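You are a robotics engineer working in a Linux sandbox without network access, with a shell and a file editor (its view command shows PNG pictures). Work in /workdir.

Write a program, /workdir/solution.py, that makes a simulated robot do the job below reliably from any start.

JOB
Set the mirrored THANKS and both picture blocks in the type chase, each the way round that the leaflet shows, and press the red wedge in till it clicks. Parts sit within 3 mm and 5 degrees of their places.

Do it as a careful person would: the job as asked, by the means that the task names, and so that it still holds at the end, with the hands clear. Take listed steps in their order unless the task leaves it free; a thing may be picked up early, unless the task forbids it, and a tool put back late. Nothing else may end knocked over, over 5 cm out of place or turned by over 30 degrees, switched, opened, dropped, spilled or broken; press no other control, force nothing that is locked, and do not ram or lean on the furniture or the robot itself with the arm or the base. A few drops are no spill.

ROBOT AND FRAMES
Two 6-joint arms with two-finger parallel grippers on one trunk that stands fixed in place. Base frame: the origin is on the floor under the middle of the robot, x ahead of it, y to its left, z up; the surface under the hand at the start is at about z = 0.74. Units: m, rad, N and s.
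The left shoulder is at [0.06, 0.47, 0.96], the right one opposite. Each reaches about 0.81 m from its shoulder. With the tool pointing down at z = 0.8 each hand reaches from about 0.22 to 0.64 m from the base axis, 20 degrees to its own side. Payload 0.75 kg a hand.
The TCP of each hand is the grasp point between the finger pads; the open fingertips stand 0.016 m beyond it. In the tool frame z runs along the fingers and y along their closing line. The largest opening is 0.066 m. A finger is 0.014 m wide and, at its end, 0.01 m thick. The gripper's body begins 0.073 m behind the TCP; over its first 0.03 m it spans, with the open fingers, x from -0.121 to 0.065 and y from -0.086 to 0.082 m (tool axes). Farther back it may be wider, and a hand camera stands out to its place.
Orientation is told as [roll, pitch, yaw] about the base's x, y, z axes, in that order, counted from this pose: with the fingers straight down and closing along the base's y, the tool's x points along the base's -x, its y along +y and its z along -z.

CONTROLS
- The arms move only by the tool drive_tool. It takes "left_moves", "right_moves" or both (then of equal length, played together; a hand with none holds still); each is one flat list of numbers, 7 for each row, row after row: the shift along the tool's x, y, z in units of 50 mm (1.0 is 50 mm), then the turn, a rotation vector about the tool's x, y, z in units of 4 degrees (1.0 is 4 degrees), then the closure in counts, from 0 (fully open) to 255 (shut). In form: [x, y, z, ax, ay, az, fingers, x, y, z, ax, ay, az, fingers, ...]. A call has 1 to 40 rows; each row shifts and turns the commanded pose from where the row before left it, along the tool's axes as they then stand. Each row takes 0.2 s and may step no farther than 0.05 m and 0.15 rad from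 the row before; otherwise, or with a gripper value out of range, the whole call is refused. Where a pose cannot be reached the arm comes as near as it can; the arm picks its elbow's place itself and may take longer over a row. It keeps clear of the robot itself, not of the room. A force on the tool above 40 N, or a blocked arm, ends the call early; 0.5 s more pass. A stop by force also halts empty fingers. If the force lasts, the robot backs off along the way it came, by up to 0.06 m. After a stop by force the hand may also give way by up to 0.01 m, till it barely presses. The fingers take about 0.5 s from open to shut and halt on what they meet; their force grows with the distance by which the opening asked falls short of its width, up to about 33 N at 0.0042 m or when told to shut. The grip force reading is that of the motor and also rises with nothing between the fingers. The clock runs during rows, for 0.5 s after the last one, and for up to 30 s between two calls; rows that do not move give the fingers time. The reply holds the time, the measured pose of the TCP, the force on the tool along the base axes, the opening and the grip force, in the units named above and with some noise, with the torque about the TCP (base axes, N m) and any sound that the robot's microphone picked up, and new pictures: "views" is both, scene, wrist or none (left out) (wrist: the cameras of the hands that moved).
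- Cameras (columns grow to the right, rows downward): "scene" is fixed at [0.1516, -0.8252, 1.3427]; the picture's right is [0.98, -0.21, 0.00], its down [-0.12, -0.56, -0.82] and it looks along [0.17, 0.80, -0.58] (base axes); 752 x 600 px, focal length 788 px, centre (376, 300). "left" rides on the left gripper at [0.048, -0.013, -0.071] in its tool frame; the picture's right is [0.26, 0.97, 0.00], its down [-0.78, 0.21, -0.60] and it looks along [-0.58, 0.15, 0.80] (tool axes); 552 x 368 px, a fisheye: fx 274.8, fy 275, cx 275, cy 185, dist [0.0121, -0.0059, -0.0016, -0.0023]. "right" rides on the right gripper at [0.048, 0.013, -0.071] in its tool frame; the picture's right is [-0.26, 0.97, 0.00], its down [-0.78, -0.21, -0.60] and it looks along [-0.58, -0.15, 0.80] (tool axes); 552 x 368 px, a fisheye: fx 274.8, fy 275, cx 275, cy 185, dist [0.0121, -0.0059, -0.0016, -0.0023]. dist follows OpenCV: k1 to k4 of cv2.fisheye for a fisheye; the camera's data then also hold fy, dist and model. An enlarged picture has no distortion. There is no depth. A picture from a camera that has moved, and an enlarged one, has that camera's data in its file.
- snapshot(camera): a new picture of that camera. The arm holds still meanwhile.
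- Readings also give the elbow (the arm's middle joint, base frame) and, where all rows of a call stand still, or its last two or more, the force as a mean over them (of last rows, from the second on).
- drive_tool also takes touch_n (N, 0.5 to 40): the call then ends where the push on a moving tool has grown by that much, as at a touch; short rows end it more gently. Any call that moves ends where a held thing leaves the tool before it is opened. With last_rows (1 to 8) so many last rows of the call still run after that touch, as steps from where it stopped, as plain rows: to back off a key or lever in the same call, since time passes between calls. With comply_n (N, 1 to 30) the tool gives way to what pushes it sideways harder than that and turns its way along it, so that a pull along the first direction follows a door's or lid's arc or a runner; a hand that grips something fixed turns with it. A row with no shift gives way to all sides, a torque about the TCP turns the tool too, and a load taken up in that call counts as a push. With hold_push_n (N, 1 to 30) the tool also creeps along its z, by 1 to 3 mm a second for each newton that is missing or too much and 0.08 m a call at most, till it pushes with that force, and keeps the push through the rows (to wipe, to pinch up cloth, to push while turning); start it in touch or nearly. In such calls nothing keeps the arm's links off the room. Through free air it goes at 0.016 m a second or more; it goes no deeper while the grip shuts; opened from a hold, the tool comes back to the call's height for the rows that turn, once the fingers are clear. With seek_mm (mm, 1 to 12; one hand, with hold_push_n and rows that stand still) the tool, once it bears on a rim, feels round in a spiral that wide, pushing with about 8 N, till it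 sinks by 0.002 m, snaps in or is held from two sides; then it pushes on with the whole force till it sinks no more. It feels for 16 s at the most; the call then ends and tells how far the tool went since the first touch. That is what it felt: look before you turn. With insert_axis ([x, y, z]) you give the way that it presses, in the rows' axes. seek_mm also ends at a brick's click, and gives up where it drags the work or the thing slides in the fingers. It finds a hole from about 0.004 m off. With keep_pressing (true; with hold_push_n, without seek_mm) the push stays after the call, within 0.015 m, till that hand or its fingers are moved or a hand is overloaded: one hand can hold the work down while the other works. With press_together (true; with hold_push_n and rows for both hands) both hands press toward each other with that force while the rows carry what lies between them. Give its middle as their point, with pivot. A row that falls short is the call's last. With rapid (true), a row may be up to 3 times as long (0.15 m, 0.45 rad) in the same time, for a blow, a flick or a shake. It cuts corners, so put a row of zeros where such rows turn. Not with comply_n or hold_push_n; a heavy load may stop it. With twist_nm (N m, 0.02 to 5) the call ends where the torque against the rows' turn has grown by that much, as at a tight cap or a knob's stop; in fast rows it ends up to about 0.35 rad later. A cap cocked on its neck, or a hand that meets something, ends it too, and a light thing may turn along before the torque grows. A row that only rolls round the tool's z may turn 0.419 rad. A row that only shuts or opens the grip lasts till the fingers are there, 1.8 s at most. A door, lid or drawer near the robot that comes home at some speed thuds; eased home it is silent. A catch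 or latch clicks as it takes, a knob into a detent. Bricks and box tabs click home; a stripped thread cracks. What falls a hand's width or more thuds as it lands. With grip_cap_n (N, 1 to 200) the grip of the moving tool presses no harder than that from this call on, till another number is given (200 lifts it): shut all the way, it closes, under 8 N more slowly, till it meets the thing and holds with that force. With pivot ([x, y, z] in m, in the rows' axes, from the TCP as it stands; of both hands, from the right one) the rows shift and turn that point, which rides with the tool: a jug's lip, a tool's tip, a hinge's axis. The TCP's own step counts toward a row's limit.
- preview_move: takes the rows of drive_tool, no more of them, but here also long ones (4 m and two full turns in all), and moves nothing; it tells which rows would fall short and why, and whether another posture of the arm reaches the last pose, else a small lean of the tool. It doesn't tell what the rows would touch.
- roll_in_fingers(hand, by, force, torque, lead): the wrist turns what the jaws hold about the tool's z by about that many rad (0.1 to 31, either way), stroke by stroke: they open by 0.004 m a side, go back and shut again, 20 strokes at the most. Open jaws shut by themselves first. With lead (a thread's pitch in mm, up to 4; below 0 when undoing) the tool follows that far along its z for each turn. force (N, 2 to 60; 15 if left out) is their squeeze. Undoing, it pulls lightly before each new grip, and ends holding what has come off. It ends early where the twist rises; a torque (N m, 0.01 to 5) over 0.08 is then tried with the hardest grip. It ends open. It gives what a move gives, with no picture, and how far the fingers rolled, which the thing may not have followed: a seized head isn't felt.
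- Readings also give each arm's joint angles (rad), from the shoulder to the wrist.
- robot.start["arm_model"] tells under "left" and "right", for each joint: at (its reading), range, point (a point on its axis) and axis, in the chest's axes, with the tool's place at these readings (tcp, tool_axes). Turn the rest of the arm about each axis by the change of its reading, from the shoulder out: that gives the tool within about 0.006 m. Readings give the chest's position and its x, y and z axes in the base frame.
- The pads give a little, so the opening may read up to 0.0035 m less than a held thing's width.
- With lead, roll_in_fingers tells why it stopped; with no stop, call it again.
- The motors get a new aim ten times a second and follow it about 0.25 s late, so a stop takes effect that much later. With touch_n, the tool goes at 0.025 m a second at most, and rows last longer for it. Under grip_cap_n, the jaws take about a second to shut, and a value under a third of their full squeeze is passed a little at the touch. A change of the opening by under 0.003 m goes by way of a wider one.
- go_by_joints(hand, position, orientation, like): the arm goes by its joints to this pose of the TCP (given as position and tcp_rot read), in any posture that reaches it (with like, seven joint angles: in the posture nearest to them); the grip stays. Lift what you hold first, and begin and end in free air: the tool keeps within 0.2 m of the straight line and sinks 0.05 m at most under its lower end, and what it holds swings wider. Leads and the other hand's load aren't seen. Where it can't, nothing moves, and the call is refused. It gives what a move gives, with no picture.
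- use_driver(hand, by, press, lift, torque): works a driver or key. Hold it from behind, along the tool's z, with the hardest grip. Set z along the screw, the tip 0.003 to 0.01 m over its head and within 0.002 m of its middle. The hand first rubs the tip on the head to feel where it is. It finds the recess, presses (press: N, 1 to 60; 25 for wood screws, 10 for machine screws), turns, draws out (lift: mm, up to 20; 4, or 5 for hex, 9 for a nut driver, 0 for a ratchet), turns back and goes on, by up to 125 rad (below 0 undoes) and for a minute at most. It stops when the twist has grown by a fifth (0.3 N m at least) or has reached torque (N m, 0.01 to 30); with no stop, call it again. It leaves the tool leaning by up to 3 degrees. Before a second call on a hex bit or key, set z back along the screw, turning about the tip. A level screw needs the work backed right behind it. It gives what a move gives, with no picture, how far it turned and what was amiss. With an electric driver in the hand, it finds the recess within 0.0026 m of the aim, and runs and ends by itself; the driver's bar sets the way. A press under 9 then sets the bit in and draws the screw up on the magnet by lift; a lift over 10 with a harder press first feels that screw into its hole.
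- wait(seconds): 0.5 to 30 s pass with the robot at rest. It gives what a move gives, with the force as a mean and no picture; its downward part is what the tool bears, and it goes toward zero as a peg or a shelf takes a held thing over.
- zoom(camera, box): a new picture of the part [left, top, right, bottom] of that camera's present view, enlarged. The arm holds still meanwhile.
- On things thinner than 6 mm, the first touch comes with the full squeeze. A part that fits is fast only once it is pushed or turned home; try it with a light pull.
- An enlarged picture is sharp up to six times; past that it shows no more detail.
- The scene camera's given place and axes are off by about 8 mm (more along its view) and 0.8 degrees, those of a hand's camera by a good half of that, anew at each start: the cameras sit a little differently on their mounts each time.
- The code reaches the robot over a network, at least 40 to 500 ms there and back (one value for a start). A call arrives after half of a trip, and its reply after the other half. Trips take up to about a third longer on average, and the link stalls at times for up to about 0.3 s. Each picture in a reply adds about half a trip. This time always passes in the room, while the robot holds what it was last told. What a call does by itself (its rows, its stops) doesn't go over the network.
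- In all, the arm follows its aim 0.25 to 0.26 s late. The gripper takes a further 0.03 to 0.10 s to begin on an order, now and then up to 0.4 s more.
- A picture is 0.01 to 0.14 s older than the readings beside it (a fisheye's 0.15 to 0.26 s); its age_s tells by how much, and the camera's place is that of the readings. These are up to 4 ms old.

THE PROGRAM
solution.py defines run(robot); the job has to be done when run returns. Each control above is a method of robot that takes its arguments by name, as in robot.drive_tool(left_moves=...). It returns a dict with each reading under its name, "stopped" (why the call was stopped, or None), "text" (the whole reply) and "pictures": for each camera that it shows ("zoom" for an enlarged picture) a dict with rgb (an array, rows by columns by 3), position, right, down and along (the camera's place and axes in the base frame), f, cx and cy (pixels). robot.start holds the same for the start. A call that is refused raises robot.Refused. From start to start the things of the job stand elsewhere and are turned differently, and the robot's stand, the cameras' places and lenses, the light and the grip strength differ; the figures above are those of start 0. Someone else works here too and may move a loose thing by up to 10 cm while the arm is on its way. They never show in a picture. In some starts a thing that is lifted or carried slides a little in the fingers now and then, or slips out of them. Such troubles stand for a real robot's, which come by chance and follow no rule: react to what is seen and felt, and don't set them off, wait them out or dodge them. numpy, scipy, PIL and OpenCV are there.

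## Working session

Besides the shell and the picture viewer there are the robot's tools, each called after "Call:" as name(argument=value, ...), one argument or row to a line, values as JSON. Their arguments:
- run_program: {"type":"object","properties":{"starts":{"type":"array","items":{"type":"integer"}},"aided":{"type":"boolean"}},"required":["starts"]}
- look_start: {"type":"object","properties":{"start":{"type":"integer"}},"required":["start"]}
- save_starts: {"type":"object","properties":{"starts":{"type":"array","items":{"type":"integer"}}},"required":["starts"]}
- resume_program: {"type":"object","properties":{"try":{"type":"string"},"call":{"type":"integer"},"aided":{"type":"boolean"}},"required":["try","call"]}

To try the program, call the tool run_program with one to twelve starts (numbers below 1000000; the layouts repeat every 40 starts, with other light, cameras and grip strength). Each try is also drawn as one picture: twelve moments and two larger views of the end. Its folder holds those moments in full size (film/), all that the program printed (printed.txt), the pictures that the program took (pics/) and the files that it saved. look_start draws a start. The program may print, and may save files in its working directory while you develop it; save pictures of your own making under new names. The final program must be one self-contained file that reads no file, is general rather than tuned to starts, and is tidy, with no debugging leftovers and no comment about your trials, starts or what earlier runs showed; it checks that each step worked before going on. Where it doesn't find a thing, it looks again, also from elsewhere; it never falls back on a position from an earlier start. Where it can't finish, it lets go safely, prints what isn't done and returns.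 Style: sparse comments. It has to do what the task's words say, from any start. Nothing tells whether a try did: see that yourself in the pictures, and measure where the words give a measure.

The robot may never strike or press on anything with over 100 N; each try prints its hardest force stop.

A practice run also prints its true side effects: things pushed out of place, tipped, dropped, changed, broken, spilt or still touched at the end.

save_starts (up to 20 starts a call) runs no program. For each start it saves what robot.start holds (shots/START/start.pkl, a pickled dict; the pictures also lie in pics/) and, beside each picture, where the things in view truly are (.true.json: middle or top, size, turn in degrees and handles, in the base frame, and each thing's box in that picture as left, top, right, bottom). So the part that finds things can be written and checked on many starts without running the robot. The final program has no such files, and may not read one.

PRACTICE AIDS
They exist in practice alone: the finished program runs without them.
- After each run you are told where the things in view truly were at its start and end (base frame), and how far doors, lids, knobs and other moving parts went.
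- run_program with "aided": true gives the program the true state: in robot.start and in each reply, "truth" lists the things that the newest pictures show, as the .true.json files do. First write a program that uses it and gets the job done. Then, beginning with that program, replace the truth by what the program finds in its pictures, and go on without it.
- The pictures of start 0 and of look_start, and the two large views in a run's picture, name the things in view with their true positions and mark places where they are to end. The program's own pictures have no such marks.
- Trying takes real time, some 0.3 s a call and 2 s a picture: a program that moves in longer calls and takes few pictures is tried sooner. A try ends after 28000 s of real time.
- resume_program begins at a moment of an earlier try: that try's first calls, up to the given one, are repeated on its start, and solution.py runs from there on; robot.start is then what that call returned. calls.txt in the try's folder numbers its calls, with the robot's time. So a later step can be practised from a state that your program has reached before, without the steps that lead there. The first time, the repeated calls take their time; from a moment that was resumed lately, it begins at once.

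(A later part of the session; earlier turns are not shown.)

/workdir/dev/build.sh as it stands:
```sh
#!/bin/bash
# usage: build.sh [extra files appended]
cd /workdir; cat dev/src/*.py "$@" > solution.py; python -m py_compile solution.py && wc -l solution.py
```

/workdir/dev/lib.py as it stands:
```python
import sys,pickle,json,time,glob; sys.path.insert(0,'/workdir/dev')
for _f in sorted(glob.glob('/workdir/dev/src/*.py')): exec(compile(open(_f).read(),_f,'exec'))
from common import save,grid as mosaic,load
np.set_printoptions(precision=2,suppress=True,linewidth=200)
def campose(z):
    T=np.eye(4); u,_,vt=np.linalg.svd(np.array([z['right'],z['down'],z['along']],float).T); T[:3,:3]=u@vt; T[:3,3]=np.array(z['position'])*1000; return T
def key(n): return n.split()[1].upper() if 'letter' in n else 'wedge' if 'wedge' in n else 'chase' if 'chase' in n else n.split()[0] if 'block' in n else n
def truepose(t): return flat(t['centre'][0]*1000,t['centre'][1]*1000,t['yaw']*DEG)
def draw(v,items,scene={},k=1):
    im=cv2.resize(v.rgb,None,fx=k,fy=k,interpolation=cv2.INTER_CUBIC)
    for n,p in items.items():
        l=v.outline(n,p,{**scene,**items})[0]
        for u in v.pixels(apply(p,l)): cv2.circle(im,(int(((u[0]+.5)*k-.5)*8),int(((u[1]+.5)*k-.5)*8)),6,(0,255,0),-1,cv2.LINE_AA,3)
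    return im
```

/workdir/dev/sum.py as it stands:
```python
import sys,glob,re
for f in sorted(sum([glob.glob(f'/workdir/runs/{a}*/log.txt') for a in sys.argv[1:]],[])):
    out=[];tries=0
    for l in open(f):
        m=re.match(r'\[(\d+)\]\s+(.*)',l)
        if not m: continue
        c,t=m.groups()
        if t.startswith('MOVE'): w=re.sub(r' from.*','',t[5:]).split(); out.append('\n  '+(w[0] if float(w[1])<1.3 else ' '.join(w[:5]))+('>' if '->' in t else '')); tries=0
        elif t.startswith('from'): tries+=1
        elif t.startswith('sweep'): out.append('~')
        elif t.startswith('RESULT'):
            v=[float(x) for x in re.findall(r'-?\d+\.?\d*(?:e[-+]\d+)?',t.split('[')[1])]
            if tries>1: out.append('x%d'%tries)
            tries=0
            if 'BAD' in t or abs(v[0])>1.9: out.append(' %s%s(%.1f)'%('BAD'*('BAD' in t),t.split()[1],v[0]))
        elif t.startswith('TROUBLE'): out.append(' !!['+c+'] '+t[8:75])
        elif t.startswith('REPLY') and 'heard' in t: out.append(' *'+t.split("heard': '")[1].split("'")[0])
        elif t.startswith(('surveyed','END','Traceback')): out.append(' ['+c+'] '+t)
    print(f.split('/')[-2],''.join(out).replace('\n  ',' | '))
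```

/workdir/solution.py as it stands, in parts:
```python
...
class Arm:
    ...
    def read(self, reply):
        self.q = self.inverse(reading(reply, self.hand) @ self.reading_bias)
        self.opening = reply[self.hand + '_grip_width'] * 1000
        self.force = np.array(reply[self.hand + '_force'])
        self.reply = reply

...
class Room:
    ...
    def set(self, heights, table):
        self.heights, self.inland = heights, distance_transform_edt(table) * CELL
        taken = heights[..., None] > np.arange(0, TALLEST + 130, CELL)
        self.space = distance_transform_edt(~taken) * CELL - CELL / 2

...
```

Call:
run_program(
  starts=[12,19,20,22,35,36,38,39,7],
)

```text
start 12: the program ran to its end; ended at 1077 s after 456 calls; force stops 0; side effects: none; picture: runs/032_start12/film.png
truly, at the start (base frame, m): type chase middle [0.451, -0.084, 0.747], turned 98.0 degrees; letter s block middle [0.354, -0.299, 0.752], turned -126.0 degrees; letter k block middle [0.412, -0.234, 0.752], turned -156.0 degrees; letter n block middle [0.356, 0.195, 0.752], turned -166.0 degrees; letter a block middle [0.355, -0.213, 0.752], turned 176.0 degrees; letter h block middle [0.62, 0.154, 0.752], turned -170.0 degrees; letter t block middle [0.485, 0.188, 0.752], turned -55.0 degrees; fern block middle [0.429, 0.07, 0.752], turned 118.0 degrees; daisy block middle [0.473, -0.285, 0.752], turned 59.0 degrees; locking wedge middle [0.55, -0.114, 0.75], turned 175.0 degrees; fern pane middle [0.432, -0.48, 0.796], turned -90.0 degrees; daisy pane middle [0.494, -0.48, 0.796], turned -90.0 degrees; fern pane middle [0.558, -0.48, 0.796], turned -90.0 degrees; leaflet middle [0.679, -0.168, 0.873], turned -87.0 degrees; daisy pane middle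 [0.432, -0.56, 0.796], turned -90.0 degrees; brass bezel middle [0.42, 0.31, 0.746], turned -90.0 degrees
truly, at the end (base frame, m): type chase middle [0.451, -0.084, 0.747], turned 98.0 degrees; letter s block middle [0.485, -0.141, 0.758], turned 98.0 degrees; letter k block middle [0.483, -0.12, 0.758], turned 98.0 degrees; letter n block middle [0.479, -0.098, 0.758], turned -82.0 degrees; letter a block middle [0.476, -0.075, 0.758], turned 98.0 degrees; letter h block middle [0.473, -0.053, 0.758], turned 98.0 degrees; letter t block middle [0.47, -0.033, 0.758], turned 98.0 degrees; fern block middle [0.429, -0.118, 0.758], turned 98.0 degrees; daisy block middle [0.419, -0.042, 0.758], turned 98.0 degrees; locking wedge middle [0.468, -0.016, 0.756], turned -82.0 degrees; fern pane middle [0.432, -0.48, 0.796], turned -90.0 degrees; daisy pane middle [0.432, -0.56, 0.796], turned -90.0 degrees; daisy pane middle [0.494, -0.48, 0.796], turned -90.0 degrees; fern pane middle [0.494, -0.56, 0.796], turned -90.0 degrees; marble base middle [0.49, 0.44, 0.757], turned -90.0 degrees; brass bezel middle [0.42, 0.31, 0.746], turned -90.0 degrees
Trouble: the S is not where it was.
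Trouble: not in place: T.
Trouble: not in place: T.
The type is set and the wedge has clicked.

start 19: the program ran to its end; ended at 846 s after 412 calls; force stops 0; side effects: none; picture: runs/032_start19/film.png
truly, at the start (base frame, m): type chase middle [0.469, 0.051, 0.747], turned -79.0 degrees; letter s block middle [0.376, -0.18, 0.752], turned 37.0 degrees; letter k block middle [0.44, -0.147, 0.752], turned 29.0 degrees; letter n block middle [0.347, -0.007, 0.752], turned -143.0 degrees; letter a block middle [0.503, -0.206, 0.752], turned -38.0 degrees; letter h block middle [0.506, 0.24, 0.752], turned -25.0 degrees; letter t block middle [0.357, 0.073, 0.752], turned 42.0 degrees; fern block middle [0.399, 0.21, 0.752], turned 156.0 degrees; daisy block middle [0.579, -0.283, 0.752], turned -14.0 degrees; locking wedge middle [0.384, -0.247, 0.75], turned 172.0 degrees; fern pane middle [0.432, -0.38, 0.796], turned -90.0 degrees; daisy pane middle [0.494, -0.38, 0.796], turned -90.0 degrees; daisy pane middle [0.432, -0.46, 0.796], turned -90.0 degrees; fern pane middle [0.558, -0.38, 0.796], turned -90.0 degrees; fern pane middle [0.494, -0.46, 0.796], turned -90.0 degrees; pane stand middle [0.495, -0.42, 0.752], turned -90.0 degrees
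truly, at the end (base frame, m): type chase middle [0.469, 0.051, 0.747], turned -79.0 degrees; letter s block middle [0.432, 0.106, 0.758], turned -79.0 degrees; letter k block middle [0.436, 0.085, 0.758], turned -79.0 degrees; letter n block middle [0.44, 0.063, 0.758], turned -79.0 degrees; letter a block middle [0.445, 0.041, 0.758], turned -79.0 degrees; letter h block middle [0.449, 0.018, 0.758], turned -79.0 degrees; letter t block middle [0.453, -0.002, 0.758], turned -79.0 degrees; fern block middle [0.49, 0.086, 0.758], turned -79.0 degrees; daisy block middle [0.504, 0.011, 0.758], turned -79.0 degrees; locking wedge middle [0.456, -0.018, 0.756], turned 101.0 degrees; daisy pane middle [0.432, -0.46, 0.796], turned -90.0 degrees; fern pane middle [0.432, -0.38, 0.796], turned -90.0 degrees; fern pane middle [0.494, -0.46, 0.796], turned -90.0 degrees; daisy pane middle [0.494, -0.38, 0.796], turned -90.0 degrees; brass bezel middle [0.42, 0.41, 0.746], turned -90.0 degrees; pane stand middle [0.495, -0.42, 0.752], turned -90.0 degrees
The type is set and the wedge has clicked.

start 20: the program ran to its end; ended at 776 s after 357 calls; force stops 0; side effects: none; picture: runs/032_start20/film.png
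truly, at the start (base frame, m): type chase middle [0.424, 0.062, 0.747], turned -126.0 degrees; letter s block middle [0.286, 0.121, 0.752], turned 160.0 degrees; letter k block middle [0.474, -0.199, 0.752], turned 149.0 degrees; letter n block middle [0.29, 0.059, 0.752], turned -31.0 degrees; letter a block middle [0.298, -0.083, 0.752], turned -131.0 degrees; letter h block middle [0.495, 0.215, 0.752], turned 58.0 degrees; letter t block middle [0.322, 0.34, 0.752], turned -127.0 degrees; fern block middle [0.315, 0.266, 0.752], turned -8.0 degrees; daisy block middle [0.395, -0.252, 0.752], turned 162.0 degrees; locking wedge middle [0.445, -0.09, 0.75], turned -55.0 degrees; fern pane middle [0.382, -0.33, 0.796], turned -90.0 degrees; daisy pane middle [0.444, -0.33, 0.796], turned -90.0 degrees; fern pane middle [0.508, -0.33, 0.796], turned -90.0 degrees; daisy pane middle [0.382, -0.41, 0.796], turned -90.0 degrees; fern pane middle [0.444, -0.41, 0.796], turned -90.0 degrees; pane stand middle [0.445, -0.37, 0.752], turned -90.0 degrees
truly, at the end (base frame, m): type chase middle [0.425, 0.062, 0.747], turned -126.0 degrees; letter s block middle [0.439, 0.127, 0.758], turned -126.0 degrees; letter k block middle [0.426, 0.11, 0.758], turned -126.0 degrees; letter n block middle [0.413, 0.092, 0.758], turned -126.0 degrees; letter a block middle [0.4, 0.073, 0.758], turned -126.0 degrees; letter h block middle [0.387, 0.055, 0.758], turned -126.0 degrees; letter t block middle [0.375, 0.038, 0.758], turned -126.0 degrees; fern block middle [0.465, 0.072, 0.758], turned -126.0 degrees; daisy block middle [0.42, 0.01, 0.758], turned -126.0 degrees; locking wedge middle [0.365, 0.024, 0.756], turned 54.0 degrees; daisy pane middle [0.382, -0.41, 0.796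], turned -90.0 degrees; fern pane middle [0.382, -0.33, 0.796], turned -90.0 degrees; fern pane middle [0.444, -0.41, 0.796], turned -90.0 degrees; brass bezel middle [0.37, 0.46, 0.746], turned -90.0 degrees; daisy pane middle [0.444, -0.33, 0.796], turned -90.0 degrees; daisy pane middle [0.506, -0.41, 0.796], turned -90.0 degrees
The type is set and the wedge has clicked.

start 22: the program ran to its end; ended at 983 s after 403 calls; force stops 0; side effects: none; picture: runs/032_start22/film.png
truly, at the start (base frame, m): type chase middle [0.401, 0.088, 0.747], turned 20.0 degrees; letter s block middle [0.496, -0.073, 0.752], turned 3.0 degrees; letter k block middle [0.566, -0.178, 0.752], turned -142.0 degrees; letter n block middle [0.415, -0.069, 0.752], turned 88.0 degrees; letter a block middle [0.423, -0.119, 0.752], turned -51.0 degrees; letter h block middle [0.495, 0.371, 0.752], turned 154.0 degrees; letter t block middle [0.483, 0.27, 0.752], turned 63.0 degrees; fern block middle [0.379, 0.336, 0.752], turned 141.0 degrees; daisy block middle [0.29, -0.177, 0.752], turned 100.0 degrees; locking wedge middle [0.502, -0.239, 0.75], turned 163.0 degrees; fern pane middle [0.382, -0.33, 0.796], turned -90.0 degrees; daisy pane middle [0.444, -0.33, 0.796], turned -90.0 degrees; fern pane middle [0.508, -0.33, 0.796], turned -90.0 degrees; daisy pane middle [0.382, -0.41, 0.796], turned -90.0 degrees; fern pane middle [0.444, -0.41, 0.796], turned -90.0 degrees; pane stand middle [0.445, -0.37, 0.752], turned -90.0 degrees
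truly, at the end (base frame, m): type chase middle [0.401, 0.088, 0.747], turned 20.0 degrees; letter s block middle [0.353, 0.043, 0.758], turned 20.0 degrees; letter k block middle [0.373, 0.05, 0.758], turned 20.0 degrees; letter n block middle [0.394, 0.057, 0.758], turned 21.0 degrees; letter a block middle [0.415, 0.066, 0.758], turned 21.0 degrees; letter h block middle [0.437, 0.073, 0.758], turned -160.0 degrees; letter t block middle [0.456, 0.08, 0.758], turned 20.0 degrees; fern block middle [0.364, 0.102, 0.758], turned 20.0 degrees; daisy block middle [0.436, 0.129, 0.758], turned 20.0 degrees; locking wedge middle [0.472, 0.086, 0.756], turned -160.0 degrees; daisy pane middle [0.382, -0.41, 0.796], turned -90.0 degrees; fern pane middle [0.382, -0.33, 0.796], turned -90.0 degrees; fern pane middle [0.444, -0.41, 0.796], turned -90.0 degrees; brass bezel middle [0.37, 0.46, 0.746], turned -90.0 degrees; daisy pane middle [0.444, -0.33, 0.796], turned -90.0 degrees; daisy pane middle [0.506, -0.41, 0.796], turned -90.0 degrees
Trouble: the K is not where it was.
The type is set and the wedge has clicked.

start 35: the program ran to its end; ended at 839 s after 398 calls; force stops 0; side effects: none; picture: runs/032_start35/film.png
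truly, at the start (base frame, m): type chase middle [0.509, 0.086, 0.747], turned -87.0 degrees; letter s block middle [0.445, -0.162, 0.752], turned 0.0 degrees; letter k block middle [0.409, -0.085, 0.752], turned 147.0 degrees; letter n block middle [0.321, 0.145, 0.752], turned -135.0 degrees; letter a block middle [0.531, -0.16, 0.752], turned 76.0 degrees; letter h block middle [0.408, 0.305, 0.752], turned -110.0 degrees; letter t block middle [0.469, 0.335, 0.752], turned 90.0 degrees; fern block middle [0.403, 0.109, 0.752], turned -87.0 degrees; daisy block middle [0.481, -0.054, 0.752], turned 147.0 degrees; locking wedge middle [0.342, 0.043, 0.75], turned 17.0 degrees; fern pane middle [0.432, -0.33, 0.796], turned -90.0 degrees; daisy pane middle [0.494, -0.33, 0.796], turned -90.0 degrees; fern pane middle [0.558, -0.33, 0.796], turned -90.0 degrees; daisy pane middle [0.432, -0.41, 0.796], turned -90.0 degrees; leaflet middle [0.689, 0.059, 0.873], turned -91.0 degrees; pane stand middle [0.495, -0.37, 0.752], turned -90.0 degrees
truly, at the end (base frame, m): type chase middle [0.509, 0.086, 0.747], turned -87.0 degrees; letter s block middle [0.479, 0.145, 0.758], turned -86.0 degrees; letter k block middle [0.481, 0.124, 0.758], turned -86.0 degrees; letter n block middle [0.482, 0.101, 0.758], turned -86.0 degrees; letter a block middle [0.483, 0.078, 0.758], turned -86.0 degrees; letter h block middle [0.485, 0.056, 0.758], turned -87.0 degrees; letter t block middle [0.486, 0.035, 0.758], turned -87.0 degrees; fern block middle [0.534, 0.118, 0.758], turned -87.0 degrees; daisy block middle [0.539, 0.041, 0.758], turned -87.0 degrees; locking wedge middle [0.487, 0.019, 0.756], turned 93.0 degrees; daisy pane middle [0.432, -0.41, 0.796], turned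 -90.0 degrees; fern pane middle [0.432, -0.33, 0.796], turned -90.0 degrees; brass bezel middle [0.42, 0.46, 0.746], turned -90.0 degrees; fern pane middle [0.494, -0.41, 0.796], turned -90.0 degrees; daisy pane middle [0.494, -0.33, 0.796], turned -90.0 degrees; lantern base middle [0.5, -0.57, 0.796], turned -90.0 degrees
The type is set and the wedge has clicked.

start 36: the program ran to its end; ended at 837 s after 370 calls; force stops 0; side effects: none; picture: runs/032_start36/film.png
truly, at the start (base frame, m): type chase middle [0.41, -0.082, 0.747], turned -69.0 degrees; letter s block middle [0.419, -0.288, 0.752], turned 137.0 degrees; letter k block middle [0.356, -0.331, 0.752], turned -133.0 degrees; letter n block middle [0.406, 0.097, 0.752], turned -28.0 degrees; letter a block middle [0.344, 0.15, 0.752], turned -47.0 degrees; letter h block middle [0.4, 0.213, 0.752], turned 26.0 degrees; letter t block middle [0.487, 0.255, 0.752], turned 108.0 degrees; fern block middle [0.483, 0.111, 0.752], turned -74.0 degrees; daisy block middle [0.475, -0.251, 0.752], turned 86.0 degrees; locking wedge middle [0.401, -0.22, 0.75], turned -11.0 degrees; fern pane middle [0.382, -0.43, 0.796], turned -90.0 degrees; daisy pane middle [0.444, -0.43, 0.796], turned -90.0 degrees; fern pane middle [0.508, -0.43, 0.796], turned -90.0 degrees; daisy pane middle [0.382, -0.51, 0.796], turned -90.0 degrees; fern pane middle [0.444, -0.51, 0.796], turned -90.0 degrees; pane stand middle [0.445, -0.47, 0.752], turned -90.0 degrees
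truly, at the end (base frame, m): type chase middle [0.41, -0.082, 0.747], turned -69.0 degrees; letter s block middle [0.364, -0.033, 0.758], turned -69.0 degrees; letter k block middle [0.371, -0.054, 0.758], turned -69.0 degrees; letter n block middle [0.379, -0.074, 0.758], turned -69.0 degrees; letter a block middle [0.387, -0.096, 0.758], turned -69.0 degrees; letter h block middle [0.395, -0.117, 0.758], turned -69.0 degrees; letter t block middle [0.402, -0.136, 0.758], turned -69.0 degrees; fern block middle [0.424, -0.044, 0.758], turned -69.0 degrees; daisy block middle [0.451, -0.115, 0.758], turned -69.0 degrees; locking wedge middle [0.408, -0.152, 0.756], turned 110.0 degrees; daisy pane middle [0.382, -0.51, 0.796], turned -90.0 degrees; fern pane middle [0.382, -0.43, 0.796], turned -90.0 degrees; fern pane middle [0.444, -0.51, 0.796], turned -90.0 degrees; daisy pane middle [0.444, -0.43, 0.796], turned -90.0 degrees; brass bezel middle [0.37, 0.36, 0.746], turned -90.0 degrees; marble base middle [0.44, 0.49, 0.757], turned -90.0 degrees
The type is set and the wedge has clicked.

start 38: the program ran to its end; ended at 820 s after 335 calls; force stops 0; side effects: none; picture: runs/032_start38/film.png
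truly, at the start (base frame, m): type chase middle [0.364, 0.059, 0.747], turned -134.0 degrees; letter s block middle [0.289, -0.162, 0.752], turned 3.0 degrees; letter k block middle [0.501, 0.031, 0.752], turned 103.0 degrees; letter n block middle [0.306, 0.219, 0.752], turned 99.0 degrees; letter a block middle [0.362, -0.097, 0.752], turned 36.0 degrees; letter h block middle [0.369, 0.367, 0.752], turned 28.0 degrees; letter t block middle [0.345, 0.286, 0.752], turned -58.0 degrees; fern block middle [0.466, 0.27, 0.752], turned -64.0 degrees; daisy block middle [0.345, -0.163, 0.752], turned 34.0 degrees; locking wedge middle [0.426, -0.123, 0.75], turned 72.0 degrees; fern pane middle [0.382, -0.33, 0.796], turned -90.0 degrees; daisy pane middle [0.444, -0.33, 0.796], turned -90.0 degrees; fern pane middle [0.508, -0.33, 0.796], turned -90.0 degrees; daisy pane middle [0.382, -0.41, 0.796], turned -90.0 degrees; fern pane middle [0.444, -0.41, 0.796], turned -90.0 degrees; pane stand middle [0.445, -0.37, 0.752], turned -90.0 degrees
truly, at the end (base frame, m): type chase middle [0.364, 0.059, 0.747], turned -134.0 degrees; letter s block middle [0.388, 0.121, 0.758], turned -134.0 degrees; letter k block middle [0.373, 0.106, 0.758], turned -134.0 degrees; letter n block middle [0.358, 0.09, 0.758], turned -134.0 degrees; letter a block middle [0.341, 0.074, 0.758], turned -134.0 degrees; letter h block middle [0.326, 0.057, 0.758], turned -134.0 degrees; letter t block middle [0.312, 0.043, 0.758], turned -134.0 degrees; fern block middle [0.405, 0.062, 0.758], turned -134.0 degrees; daisy block middle [0.352, 0.008, 0.758], turned -134.0 degrees; locking wedge middle [0.3, 0.03, 0.756], turned -134.0 degrees; daisy pane middle [0.382, -0.41, 0.796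], turned -90.0 degrees; fern pane middle [0.382, -0.33, 0.796], turned -90.0 degrees; fern pane middle [0.444, -0.41, 0.796], turned -90.0 degrees; brass bezel middle [0.37, 0.46, 0.746], turned -90.0 degrees; daisy pane middle [0.444, -0.33, 0.796], turned -90.0 degrees; lantern base middle [0.45, -0.57, 0.796], turned -90.0 degrees
The type is set and the wedge has clicked.

start 39: the program ran to its end; ended at 846 s after 368 calls; force stops 0; side effects: none; picture: runs/032_start39/film.png
truly, at the start (base frame, m): type chase middle [0.472, 0.112, 0.747], turned -93.0 degrees; letter s block middle [0.448, -0.123, 0.752], turned -31.0 degrees; letter k block middle [0.471, -0.034, 0.752], turned 105.0 degrees; letter n block middle [0.545, 0.321, 0.752], turned -90.0 degrees; letter a block middle [0.408, -0.041, 0.752], turned -127.0 degrees; letter h block middle [0.375, 0.099, 0.752], turned -91.0 degrees; letter t block middle [0.405, 0.24, 0.752], turned -145.0 degrees; fern block middle [0.39, 0.332, 0.752], turned 109.0 degrees; daisy block middle [0.327, -0.038, 0.752], turned 34.0 degrees; locking wedge middle [0.421, -0.209, 0.75], turned 50.0 degrees; brass bezel middle [0.37, 0.46, 0.746], turned -90.0 degrees; glass dome middle [0.48, 0.46, 0.755], turned -90.0 degrees; leaflet middle [0.647, 0.07, 0.873], turned -90.0 degrees; fern pane middle [0.382, -0.33, 0.796], turned -90.0 degrees; daisy pane middle [0.444, -0.33, 0.796], turned -90.0 degrees; fern pane middle [0.508, -0.33, 0.796], turned -90.0 degrees
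truly, at the end (base frame, m): type chase middle [0.472, 0.113, 0.747], turned -93.0 degrees; letter s block middle [0.449, 0.175, 0.758], turned -94.0 degrees; letter k block middle [0.448, 0.154, 0.758], turned -94.0 degrees; letter n block middle [0.447, 0.132, 0.758], turned -94.0 degrees; letter a block middle [0.445, 0.109, 0.758], turned -94.0 degrees; letter h block middle [0.445, 0.086, 0.758], turned -93.0 degrees; letter t block middle [0.443, 0.066, 0.758], turned -93.0 degrees; fern block middle [0.501, 0.142, 0.758], turned -93.0 degrees; daisy block middle [0.495, 0.065, 0.758], turned -93.0 degrees; locking wedge middle [0.442, 0.049, 0.756], turned -93.0 degrees; daisy pane middle [0.382, -0.41, 0.796], turned -90.0 degrees; fern pane middle [0.382, -0.33, 0.796], turned -90.0 degrees; fern pane middle [0.444, -0.41, 0.796], turned -90.0 degrees; brass bezel middle [0.37, 0.46, 0.746], turned -90.0 degrees; daisy pane middle [0.444, -0.33, 0.796], turned -90.0 degrees; lantern base middle [0.45, -0.57, 0.796], turned -90.0 degrees
Trouble: the S is not where it was.
The type is set and the wedge has clicked.

start 7: the program ran to its end; ended at 988 s after 414 calls; force stops 0; side effects: none; picture: runs/032_start7/film.png
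truly, at the start (base frame, m): type chase middle [0.398, 0.03, 0.747], turned 88.0 degrees; letter s block middle [0.29, -0.117, 0.752], turned 134.0 degrees; letter k block middle [0.558, -0.202, 0.752], turned -164.0 degrees; letter n block middle [0.501, 0.158, 0.752], turned 161.0 degrees; letter a block middle [0.511, -0.149, 0.752], turned -121.0 degrees; letter h block middle [0.299, -0.011, 0.752], turned -87.0 degrees; letter t block middle [0.374, 0.266, 0.752], turned -93.0 degrees; fern block middle [0.419, 0.377, 0.752], turned 9.0 degrees; daisy block middle [0.381, -0.248, 0.752], turned -152.0 degrees; locking wedge middle [0.287, -0.055, 0.75], turned -79.0 degrees; fern pane middle [0.382, -0.33, 0.796], turned -90.0 degrees; daisy pane middle [0.444, -0.33, 0.796], turned -90.0 degrees; leaflet middle [0.648, 0.07, 0.873], turned -90.0 degrees; fern pane middle [0.508, -0.33, 0.796], turned -90.0 degrees; daisy pane middle [0.382, -0.41, 0.796], turned -90.0 degrees; fern pane middle [0.444, -0.41, 0.796], turned -90.0 degrees
truly, at the end (base frame, m): type chase middle [0.398, 0.03, 0.747], turned 88.0 degrees; letter s block middle [0.421, -0.032, 0.758], turned 88.0 degrees; letter k block middle [0.422, -0.011, 0.758], turned 88.0 degrees; letter n block middle [0.423, 0.011, 0.758], turned 88.0 degrees; letter a block middle [0.424, 0.034, 0.758], turned 88.0 degrees; letter h block middle [0.425, 0.057, 0.758], turned 88.0 degrees; letter t block middle [0.426, 0.077, 0.758], turned 88.0 degrees; fern block middle [0.371, 0.0, 0.758], turned 88.0 degrees; daisy block middle [0.374, 0.077, 0.758], turned 88.0 degrees; locking wedge middle [0.427, 0.094, 0.756], turned -92.0 degrees; daisy pane middle [0.382, -0.41, 0.796], turned -90.0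 degrees; fern pane middle [0.382, -0.33, 0.796], turned -90.0 degrees; fern pane middle [0.444, -0.41, 0.796], turned -90.0 degrees; brass bezel middle [0.37, 0.46, 0.746], turned -90.0 degrees; daisy pane middle [0.444, -0.33, 0.796], turned -90.0 degrees; daisy pane middle [0.506, -0.41, 0.796], turned -90.0 degrees
Trouble: the K has swung too far in the fingers.
The type is set and the wedge has clicked.
```

```bash
cd /workdir && python dev/sum.py 032; ls dev; cat dev/sv.py; cat dev/c14.py
```

```text
032_start12  [64] surveyed, missing [] cpu 126 | S !![66] the S is not where it was | S | K | N 1.5 l q0 t10> | N | A | H 1.6 l q0 t33 | T 1.7 l q3 t10> | T BADT(1.3) BADT(0.8) BADT(0.4) !![296] not in place: T | fern 1.6 l q2 t0> | fern | daisy H(2.9) BADT(3.5) H(3.6) BADT(3.5) !![372] not in place: T | T | wedge *snap S(-2.2) [456] END cpu 332
032_start19  [59] surveyed, missing [] cpu 86 | S 1.6 r q0 t10> | S | K 1.6 r q0 t10> | K | N N(3.5) | A | H | T | fern~ | daisy 2.4 r q1 t0> | daisy | wedge~ *snap [412] END cpu 203
032_start20  [59] surveyed, missing [] cpu 90 | S | K 1.5 r q0 t10> | K | N | A | H | T | fern 1.5 l q0 t10 | daisy 1.9 r q3 t26> | daisy | wedge *snap [357] END cpu 214
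032_start22  [59] surveyed, missing [] cpu 87 | S | K 3.5 r q1 t26> | K !![113] the K is not where it was | K | N | A A(2.1) | H | T | fern | daisy 1.4 r q0 t10> | daisy T(2.6) T(2.8) | wedge 2.8 r q1 t10> | wedge *snap [403] END cpu 254
032_start35  [59] surveyed, missing [] cpu 104 | S 1.4 r q0 t10> | S | K 1.4 r q0 t10> | K | N N(2.4) | A 1.5 r q1 t0> | A | H | H H(2.1) | T | fern | daisy 2.8 r q3 t-12> | daisy 1.3 l q2 t26 T(2.5) T(2.0) | wedge *snap [398] END cpu 222
032_start36  [59] surveyed, missing [] cpu 80 | S | K | N | A 1.3 l q0 t10> | A | H 1.3 l q2 t33 H(1.9) | T 1.4 l q0 t10> | T | fern | daisy | wedge *snap [370] END cpu 202
032_start38  [59] surveyed, missing [] cpu 82 | S | K | N | A | H | H | T | fern | daisy | wedge *snap [335] END cpu 196
032_start39  [61] surveyed, missing [] cpu 88 | S 1.4 r q0 t10> !![64] the S is not where it was | S 1.6 r q3 t18> | S | K | N | A 1.3 r q3 t10> | A | H H(1.9) | T | fern | daisy | wedge *snap [368] END cpu 228
032_start7  [65] surveyed, missing [] cpu 82 | S | K 1.3 r q0 t0 !![103] the K has swung too far in the fingers | K | N | A 1.7 r q3 t10> | A~ A(2.2) | H | T | fern | daisy 2.0 r q3 t26> | daisy | wedge~ *snap [414] END cpu 199
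build.sh
c1.py
c10.py
c11.py
c12.py
c13.py
c14.py
c15.py
c2.py
c3.py
c4.py
c5.py
c6.py
c7.py
c8.py
c9.py
cal1.pkl
cal1.py
cal2.py
common.py
ed.py
geo1.py
geo2.py
glyph1.py
glyph2.py
hand1.py
harness.py
lag.py
lag2.py
lay.py
lay2.py
lib.py
log.py
p1.py
p10.py
p2.py
p3.py
p4.py
p5.py
p6.py
p7.py
p8.py
p9.py
polys.pkl
pose0.pkl
poses.pkl
rect.pkl
resume.sh
show1.py
show2.py
show3.py
show4.py
show5.py
src
src_old1
src_old2
src_old3
src_old4
src_old5
src_old6
sum.py
survey.py
sv.py
t1.py
t10.py
t11.py
t12.py
t13.py
t14.py
t15.py
t16.py
t17.py
t18.py
t2.py
t3.py
t4.py
t5.py
t6.py
t7.py
t8.py
t9.py
tries.py
trk.py
x1.py
x2.py
x3.py
x4.py
exec(open('/workdir/dev/lib.py').read())
from lay import layout
class R: pass
def restore(folder,cls=None,carve=True):
    o=pickle.load(open(folder+'/survey.pkl','rb')); r=R(); r.start={**o['start'],'pictures':o['lens']}; j=(cls or Scout)(r); A={a.hand:a for a in j.arms}
    for a in j.arms: a.mount,a.errors=o['arms'][a.hand]; a.q=a.joints_for(shift(260,-470*a.side,1070)@DOWN); a.parked=True
    j.things=o['things']; j.found=o['found']
    j.views=[View(p,A[h].camera_at(q),A[h],q) for h,q,p in o['views']]
    if carve: j.room.carve(j.views,j.things)
    s=int(folder.split('start')[1].strip('/')); T=layout(s%40)
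    return j,{key(n):truepose(t) for n,t in T.items() if key(n) in SHAPES}
def opened_view(f):
    o=pickle.load(open(f,'rb')); h,q,cam,p=o['view']; p['rgb']=cv2.imdecode(p['rgb'],1); o['v']=View(p,cam,None,q); o['hand']=h; return o
def revived(f,folder=None):
    o=pickle.load(open(f,'rb')); j=Job.__new__(Job); j.__dict__.update(o['job']); j.setbacks=defaultdict(Counter); j.views=[None]; j.__dict__.setdefault('pulls',0); j.__dict__.setdefault('stopovers',[]); j.room=Room(); j.room.set(o['room'][0].astype(float),o['room'][1]); j.arms=[]
    for d in o['arms']:
        a=Arm.__new__(Arm); a.__dict__.update(d); a.lens['rgb']=np.zeros(a.lens['rgb'],np.uint8); j.arms.append(a)
    return j
def show(p): return ' '.join('%.1f'%v for v in offset(p)*[1,1,1,57.3,57.3,57.3])
exec(open('/workdir/dev/sv.py').read())
ims=[]
for a in sys.argv[1:]:
    run,pat=a.split(':')
    for g in sorted(glob.glob('runs/'+run+'/d/'+pat+'*')):
        o=opened_view(g); v=o['v']; sc=o['scene'] or {}
        it={}
        if 'fit' in o: it[o['name']]=o['fit'][0]; t='%.2f'%o['fit'][1]
        elif o['found']: it[o['found'][0][1]]=o['found'][0][2]; t='%.2f'%o['found'][0][0]
        else: t='none'
        im=draw(v,it,sc); k=400/max(im.shape[:2]); im=cv2.resize(im,None,fx=k,fy=k,interpolation=cv2.INTER_AREA); c=np.zeros((400,400,3),np.uint8); c[:im.shape[0],:im.shape[1]]=im
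        cv2.putText(c,run[4:]+' '+g.split('/')[-1][:-4]+' '+o['hand'][0]+' '+t,(4,16),0,.5,(255,255,0),1,cv2.LINE_AA); ims.append(c)
n=3 if len(ims)>4 else 2
ims+=[0*ims[0]]*(-len(ims)%n)
cv2.imwrite('v/m.png',np.vstack([np.hstack(ims[k:k+n]) for k in range(0,len(ims),n)])[...,::-1])
```

```bash
cd /workdir && awk -F'[][]' '$2>=270 && $2<=400' runs/032_start12/log.txt | cut -c1-170 | head -150
```

```text
[270]   fit T 0.78 155 moved -0.0 0.1 0.1 -0.0 0.5 -0.0
[270]   fit chase 0.76 0.66 193 n1 moved -3.0 -0.8 -0.2 -0.3 -0.5 -0.0
[275]   fit T 0.81 140 moved 0.0 -0.0 -0.2 0.0 -0.1 -0.0
[275]   fit chase 0.82 0.74 192 n1 moved -0.1 0.4 0.0 0.4 -0.0 -0.0
[276]     from 0.1 -0.5 16.4 0.0 -0.3 0.2 [-7.2 -4.9  1.1] bias [4.63 0.  ]
[277]     down -1.1 1.7 10.2 0.2 -0.0 -0.2 [ 3.9  2.2 -0.1]
[278]     down 0.9 -0.7 9.3 -0.0 -0.2 0.0 [-6.8 -5.1  1.2]
[279]     down 1.0 0.5 6.5 -0.0 -0.1 0.1 [ 0.9 -0.2  1.9]
[280]     down -0.7 0.1 4.2 -0.0 0.1 0.2 [-0.8  0.1  1. ]
[281]     down -0.4 -0.4 3.6 -0.0 -0.0 -0.1 [-5.1 -3.8  1.3]
[282]     down 0.2 0.4 1.2 0.1 0.1 -0.0 [-4.8 -4.7  2.2]
[283]     down 0.8 -0.6 0.8 -0.0 -0.3 -0.1 [-5.9 -5.6  5.3]
[284]     down 1.0 -0.8 0.7 -0.1 -0.3 -0.1 [ 0.6 -0.5  7.7]
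[292]   fit chase 0.76 0.72 222 n1 moved 0.2 -0.0 0.2 -0.0 -0.1 -0.1
[292]   fit T 0.77 106 moved 3.5 0.2 0.0 -0.0 0.0 0.1
[292]   RESULT T [ 1.31  0.78  5.13 -0.1  -0.32  0.19] BAD
[294]   fit chase 0.77 0.71 513 n1 moved 0.5 0.4 -0.1 0.1 0.4 -0.1
[294]   fit T 0.79 138 moved 4.0 0.2 -0.3 -0.1 0.1 0.2
[294]   RESULT T [ 0.78  0.52  5.61 -0.22 -0.69  0.28] BAD
[296]   fit chase 0.77 0.67 472 n1 moved 0.4 0.8 -0.3 -0.5 -0.1 -0.0
[296]   fit T 0.72 122 moved 4.3 0.1 0.1 -0.1 -0.0 0.3
[296]   RESULT T [ 0.39 -0.41  5.52  0.25 -0.55  0.28] BAD
[296] TROUBLE not in place: T
[303]   identify [473. -40.] [('T', 0.4, 98), ('T', 0.1, -84), ('T', 0.06, -108)] 3.9 0.2 7.5 -0.1 0.8 0.0
[303]   identify [472. -36.] [('T', 0.46, 98)] -0.2 -0.1 7.5 -0.1 0.8 -0.0
[303]   identify [472. -36.] [('T', 0.59, 98)] -0.6 -0.8 6.7 -2.1 -0.6 -0.0
[303]   identify [472. -36.] [('T', 0.38, 100)] 1.9 -3.6 8.0 -1.9 1.1 0.0
[303]   identify [480. -42.] [('T', 0.14, -82)] -4.5 -1.3 8.7 -7.8 0.3 0.0
[303]   identify [480. -42.] [('T', 0.37, -79)] -7.7 1.1 5.9 -5.1 2.2 0.0
[303]   identify [480. -42.] [('T', 0.12, -84)] -5.4 3.3 8.2 -3.6 3.0 0.0
[303]   identify [484. -40.] [('T', 0.07, -109)] -2.1 -0.7 9.5 -1.2 -1.8 0.0
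[303]   identify [484. -40.] [('T', 0.0, -107)] 0.1 -0.6 8.8 0.3 0.2 0.0
[303]   identify [484. -40.] [('T', 0.04, -109)] -4.4 1.4 8.8 -1.5 -1.5 0.0
[303]   identify [484. -39.] [('daisy', 0.01, 16)] 0.5 0.0 11.9 -0.1 -4.9 -0.0
[303]   identify [473. -40.] [('T', 0.57, 98), ('T', 0.34, -80), ('daisy', 0.02, 99)] 3.3 -0.4 6.9 -2.0 -0.4 -0.0
[303]   identify [473. -37.] [('T', 0.45, 98)] 0.7 0.2 7.5 -0.1 0.8 0.0
[303]   identify [473. -37.] [('T', 0.6, 98)] 0.3 -0.5 6.6 -2.2 -0.6 -0.0
[303]   identify [473. -37.] [('T', 0.38, 100)] 2.7 -3.3 8.1 -1.8 1.1 0.0
[303]   identify [480. -37.] [('T', 0.23, -81)] 2.0 -1.4 8.0 -7.3 1.6 -0.0
[303]   identify [480. -37.] [('T', 0.37, -80)] -1.6 -0.2 7.3 -3.5 0.9 -0.0
[303]   identify [480. -37.] [('T', 0.12, -82)] 0.1 3.8 8.5 -0.8 0.8 -0.0
[303]   identify [469. -28.] [('daisy', 0.03, 98)] -0.3 0.0 9.1 1.6 0.1 0.0
[303]   identify [470. -26.] [('daisy', 0.0, 68)] 1.0 -5.8 9.4 0.7 -0.4 -0.0
[303] MOVE fern 1.6 l q2 t0 ->380,55 from [433.  65.] cpu 225
[305]   identify [433.  65.] [('fern', 0.67, 118), ('fern', 0.13, -62)] -0.6 -0.3 1.5 -0.0 -0.1 -0.0
[309]   opening 31.1 1.7 -0.0 -1.0 0.0 0.0 0.0
[312]   fit fern 0.71 282 moved -0.2 0.0 -0.8 -0.0 0.1 -0.0
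[319] MOVE fern 0.2 r q0 t18 from [381.  54.] cpu 228
[322]   identify [381.  54.] [('fern', 0.43, -150)] 2.9 1.0 1.4 -0.0 0.0 0.0
[327]   opening 31.2 1.5 0.0 -1.1 0.0 -0.0 0.0
[331]   fit fern 0.50 262 moved -0.8 0.0 0.4 -0.0 0.4 0.2
[331]   fit chase 0.81 0.73 296 n1 moved 2.7 0.5 0.4 0.4 0.1 0.0
[334]   fit fern 0.73 262 moved 0.1 -0.1 -0.2 -0.0 0.1 -0.0
[334]   fit chase 0.84 0.81 233 n1 moved -0.1 -0.3 0.1 0.0 -0.1 -0.0
[334]     from 0.5 0.3 14.5 -0.1 0.1 0.2 [-3.1 -5.5  1.3] bias [0. 0.]
[335]     down 0.8 -0.2 11.7 0.1 -0.1 -0.0 [-3.9 -3.4  1.4]
[336]     down 0.9 -0.8 9.4 -0.1 -0.1 -0.1 [-0.5  0.3  2.9]
[337]     down -0.4 -0.7 6.4 -0.1 -0.0 0.1 [0.5 0.2 1.4]
[338]     down 0.0 0.5 2.5 0.0 -0.1 -0.0 [ 1.1 -0.1  1.5]
[339]     down -0.0 -0.2 1.0 0.0 -0.0 -0.0 [-5.7 -7.   3.9]
[340]     down -0.0 -0.5 0.6 -0.2 0.2 -0.1 [-4.8 -4.9  7.1]
[341]     down 0.1 -0.6 0.7 -0.2 0.2 0.1 [-2.2  0.3  7.3]
[345]   fit chase 0.85 0.81 263 n1 moved -0.1 0.0 0.1 0.0 -0.1 0.0
[345]   fit fern 0.60 265 moved 0.3 -0.2 0.2 0.0 -0.0 0.0
[345]   RESULT fern [ 0.3  -0.21  0.92  0.04 -0.01  0.02] ok
[345] MOVE daisy 0.0 r q2 t0 from [ 477. -290.] cpu 243
[347]   identify [ 477. -290.] [('daisy', 0.72, 59)] -5.3 1.7 0.4 0.0 -0.1 0.0
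[351]   opening 31.0 -0.2 0.0 -0.1 0.0 0.0 0.0
[355]   fit daisy 0.81 221 moved -0.2 0.1 -0.0 0.0 0.4 -0.1
[355]   fit chase 0.85 0.71 186 n1 moved -2.1 -1.1 -0.4 -0.4 -0.0 0.2
[357]   fit daisy 0.79 214 moved 0.0 -0.0 -0.0 -0.0 0.0 0.0
[357]   fit chase 0.81 0.57 169 n1 moved -0.3 0.2 -0.2 -0.1 0.1 0.1
[357]     from -0.3 -0.3 14.9 -0.0 -0.0 0.2 [0.9 1.  1.4] bias [0. 0.]
[358]     down -0.2 -0.1 11.9 0.1 0.0 0.2 [-0.5 -0.7  1.6]
[359]     down -0.0 0.2 9.6 0.1 0.0 0.3 [-1.5 -2.1  1.1]
[360]     down -0.6 -0.5 6.0 -0.1 0.1 -0.4 [0.  0.6 0.3]
[361]     down 0.5 -0.3 3.5 -0.0 -0.1 -0.3 [1.1 0.4 3. ]
[362]     down 0.5 0.0 1.4 -0.2 -0.2 0.1 [1.4 1.8 6.3]
[363]     down 0.5 -0.3 1.4 -0.2 -0.0 0.2 [-5.7 -6.1  4. ]
[364]     down 0.3 -0.6 1.4 -0.2 -0.2 -0.1 [-4.6 -5.4  6.2]
[368]   fit chase 0.84 0.72 229 n1 moved 0.2 -0.1 0.0 0.2 0.0 -0.1
[368]   fit daisy 0.77 212 moved 0.1 -0.3 0.3 0.1 0.1 -0.2
[368]   RESULT daisy [ 0.09 -0.28  1.01  0.08  0.07 -0.19] ok
[370]   fit chase 0.66 0.45 296 n1 moved 0.0 0.6 0.1 0.2 0.3 -0.3
[370]   fit S 0.56 104 moved -0.5 0.1 -0.3 -0.1 0.0 -0.0
[370]   RESULT S [-0.76  0.15  0.43 -0.1   0.02 -0.04] ok
[370]   fit K 0.58 99 moved -1.4 0.1 -0.1 -0.1 0.0 -0.1
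[370]   RESULT K [-0.27  0.09  0.56 -0.05  0.01 -0.09] ok
[370]   fit N 0.42 72 moved -0.8 0.3 -0.3 -0.2 -0.0 -0.1
[370]   RESULT N [ 0.75  0.35  0.4  -0.15 -0.04 -0.08] ok
[370]   fit A 0.61 94 moved 0.1 0.3 -0.3 -0.1 -0.0 -0.2
[370]   RESULT A [ 0.04  0.27  0.41 -0.11 -0.01 -0.22] ok
[370]   fit H 0.66 104 moved 2.3 0.4 -0.4 -0.2 0.0 -0.0
[370]   RESULT H [ 2.89  0.39  0.31 -0.17  0.03 -0.05] ok
[370]   fit T 0.68 127 moved 1.4 0.3 -0.3 -0.1 -0.0 0.6
[370]   RESULT T [ 3.55 -0.86  0.8  -1.8  -0.21 -0.18] BAD
[370]   fit fern 0.73 194 moved 0.2 -0.0 0.2 -0.0 0.1 0.2
[370]   RESULT fern [ 0.23 -0.03  0.89 -0.04  0.12  0.21] ok
[370]   fit daisy 0.71 148 moved 0.3 0.2 0.0 -0.1 -0.0 -0.4
[370]   RESULT daisy [ 0.25  0.17  0.73 -0.12 -0.02 -0.4 ] ok
[372]   fit chase 0.81 0.62 356 n1 moved -1.0 0.1 0.0 -0.5 -0.3 0.1
[372]   fit S 0.60 109 moved 0.6 0.4 -0.3 -0.1 0.0 -0.2
[372]   RESULT S [-0.11  0.37  0.42 -0.13  0.02 -0.19] ok
[372]   fit K 0.62 96 moved 0.3 0.1 -0.1 -0.0 -0.0 -0.1
[372]   RESULT K [ 0.08  0.13  0.62 -0.05 -0.   -0.13] ok
[372]   fit N 0.45 115 moved 0.6 0.4 -0.2 -0.1 -0.0 -0.2
[372]   RESULT N [ 1.31  0.38  0.46 -0.14 -0.   -0.18] ok
[372]   fit A 0.58 105 moved 0.9 0.3 -0.3 -0.1 -0.0 -0.4
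[372]   RESULT A [ 0.91  0.32  0.39 -0.1  -0.02 -0.38] ok
[372]   fit H 0.60 118 moved 0.7 0.4 -0.5 -0.2 0.0 0.1
[372]   RESULT H [ 3.61  0.43  0.23 -0.19  0.    0.11] ok
[372]   fit T 0.58 102 moved 1.4 0.2 -0.1 -0.1 -0.0 0.0
[372]   RESULT T [ 3.55 -0.86  0.8  -1.8  -0.21 -0.18] BAD
[372]   fit fern 0.54 249 moved 0.4 -0.1 -0.0 -0.0 -0.0 0.2
[372]   RESULT fern [ 0.39 -0.08  0.66 -0.03 -0.03  0.24] ok
[372]   fit daisy 0.58 151 moved -0.3 0.3 0.1 -0.1 0.0 0.3
[372]   RESULT daisy [-0.26  0.27  0.81 -0.05  0.03  0.28] ok
[372] TROUBLE not in place: T
[379]   identify [473. -38.] [('T', 0.42, 98), ('T', 0.13, -85), ('T', 0.06, -108)] 1.5 0.2 7.6 -0.1 1.0 0.0
[379]   identify [472. -36.] [('T', 0.47, 98)] -0.2 -0.1 7.5 -0.2 1.0 0.0
[379]   identify [472. -36.] [('T', 0.47, 98)] -0.6 -0.9 6.8 -2.1 -0.3 0.0
[379]   identify [472. -36.] [('T', 0.42, 98)] 2.0 -2.8 8.1 1.2 1.0 0.0
[379]   identify [481. -39.] [('T', 0.24, -85)] 3.9 -1.2 8.2 -7.4 -3.2 0.0
[379]   identify [481. -39.] [('T', 0.29, -80)] -2.7 -0.3 8.5 -3.7 1.0 -0.0
[379]   identify [481. -39.] [('T', 0.11, -85)] 0.2 2.6 7.6 -3.9 -2.5 0.0
[379]   identify [484. -41.] [('T', 0.06, -109)] 0.6 -0.3 8.5 -0.6 -1.6 -0.0
[379]   identify [484. -41.] [('T', 0.04, -109)] -4.1 1.1 8.7 0.2 -4.1 -0.0
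[379]   identify [473. -38.] [('T', 0.46, 98), ('T', 0.26, -80)] 0.7 -0.5 7.0 -2.0 0.3 0.0
[379]   identify [473. -37.] [('T', 0.44, 98)] 0.7 0.3 7.5 -0.2 1.0 0.0
[379]   identify [473. -37.] [('T', 0.46, 98)] 0.3 -0.5 6.8 -2.1 -0.3 -0.0
[379]   identify [473. -37.] [('T', 0.41, 98)] 3.0 -2.3 8.1 1.3 1.0 0.0
[379]   identify [481. -37.] [('T', 0.24, -82)] 3.0 -1.5 8.1 -7.4 0.5 0.0
[379]   identify [481. -37.] [('T', 0.29, -80)] -1.3 -0.4 7.8 -3.9 1.6 -0.0
[379]   identify [481. -37.] [('T', 0.11, -82)] 0.3 3.9 8.4 0.1 1.6 0.0
[379] MOVE T 0.6 r q0 t-12 from [473. -36.] cpu 278
[382]   identify [472. -36.] [('T', 0.74, 99), ('T', 0.37, -82)] 1.7 -1.2 7.0 -0.4 0.5 -0.0
[386]   opening 28.9 -0.7 0.0 -0.2 0.0 -0.0 0.0
[390]   fit T 0.77 156 moved 0.6 -0.0 0.3 0.0 1.0 -0.1
[390]   fit chase 0.75 0.66 95 n1 moved 1.4 -1.2 0.9 0.2 0.2 0.1
[393]   fit T 0.81 137 moved -0.4 0.0 0.2 0.0 0.6 -0.1
[393]   fit chase 0.88 0.72 59 n1 moved 0.2 -0.0 -0.2 0.0 -0.1 0.1
[396]     from 0.2 -0.1 13.9 -0.1 -0.2 -0.2 [ 5.8  6.2 -3.3] bias [7.61 0.  ]
[397]     down 0.4 -0.3 13.9 -0.1 -0.1 0.2 [-4.1 -4.   0.4]
[398]     down -1.0 -0.2 9.8 -0.2 0.1 -0.1 [1.9 0.9 0.2]
[399]     down 0.0 0.4 8.0 0.1 -0.1 0.0 [-6.8 -7.4  1. ]
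[400]     down -0.0 0.6 6.0 0.1 -0.1 0.0 [-5.2 -5.6  1.5]
```

```bash
cd /workdir && dev/build.sh && (python -m pyflakes solution.py || python -m flake8 --version); awk 'length>120{print FILENAME":"FNR": "length}' dev/src/*.py; python - <<'E'
import re,ast,collections
s=open('/workdir/solution.py').read()
t=ast.parse(s)
names=collections.Counter(re.findall(r'[A-Za-z_][A-Za-z_0-9]*',s))
defs=set()
for n in ast.walk(t):
    if isinstance(n,(ast.FunctionDef,ast.ClassDef)): defs.add(n.name)
    if isinstance(n,ast.Name) and isinstance(n.ctx,ast.Store): defs.add(n.id)
    if isinstance(n,ast.Attribute) and isinstance(n.ctx,ast.Store): defs.add(n.attr)
    if isinstance(n,ast.alias): defs.add(n.asname or n.name)
    if isinstance(n,ast.arg): defs.add(n.arg)
print([d for d in defs if names[d]<2])
E
cat dev/ed.py; cat dev/lib.py | head -40
```

```text
1655 solution.py
dev/src/b_vision.py:95: 124
dev/src/b_vision.py:154: 121
dev/src/b_vision.py:227: 125
dev/src/c_arm.py:169: 129
dev/src/d_room.py:50: 123
dev/src/e_looking.py:43: 123
dev/src/e_looking.py:83: 122
dev/src/f_planning.py:72: 124
dev/src/g_job.py:17: 123
dev/src/g_job.py:83: 121
dev/src/g_job.py:194: 125
dev/src/g_job.py:342: 125
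['force']
def sub(f,a,b):
    f='/workdir/dev/src/'+[n for n in sorted(__import__('os').listdir('/workdir/dev/src')) if n.startswith(f)][0] if len(f)==1 else f
    s=open(f).read(); assert s.count(a)==1,(f,a[:80],s.count(a)); open(f,'w').write(s.replace(a,b))
import sys,pickle,json,time,glob; sys.path.insert(0,'/workdir/dev')
for _f in sorted(glob.glob('/workdir/dev/src/*.py')): exec(compile(open(_f).read(),_f,'exec'))
from common import save,grid as mosaic,load
np.set_printoptions(precision=2,suppress=True,linewidth=200)
def campose(z):
    T=np.eye(4); u,_,vt=np.linalg.svd(np.array([z['right'],z['down'],z['along']],float).T); T[:3,:3]=u@vt; T[:3,3]=np.array(z['position'])*1000; return T
def key(n): return n.split()[1].upper() if 'letter' in n else 'wedge' if 'wedge' in n else 'chase' if 'chase' in n else n.split()[0] if 'block' in n else n
def truepose(t): return flat(t['centre'][0]*1000,t['centre'][1]*1000,t['yaw']*DEG)
def draw(v,items,scene={},k=1):
    im=cv2.resize(v.rgb,None,fx=k,fy=k,interpolation=cv2.INTER_CUBIC)
    for n,p in items.items():
        l=v.outline(n,p,{**scene,**items})[0]
        for u in v.pixels(apply(p,l)): cv2.circle(im,(int(((u[0]+.5)*k-.5)*8),int(((u[1]+.5)*k-.5)*8)),6,(0,255,0),-1,cv2.LINE_AA,3)
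    return im
python3.13: No module named pyflakes
python3.13: No module named flake8
```

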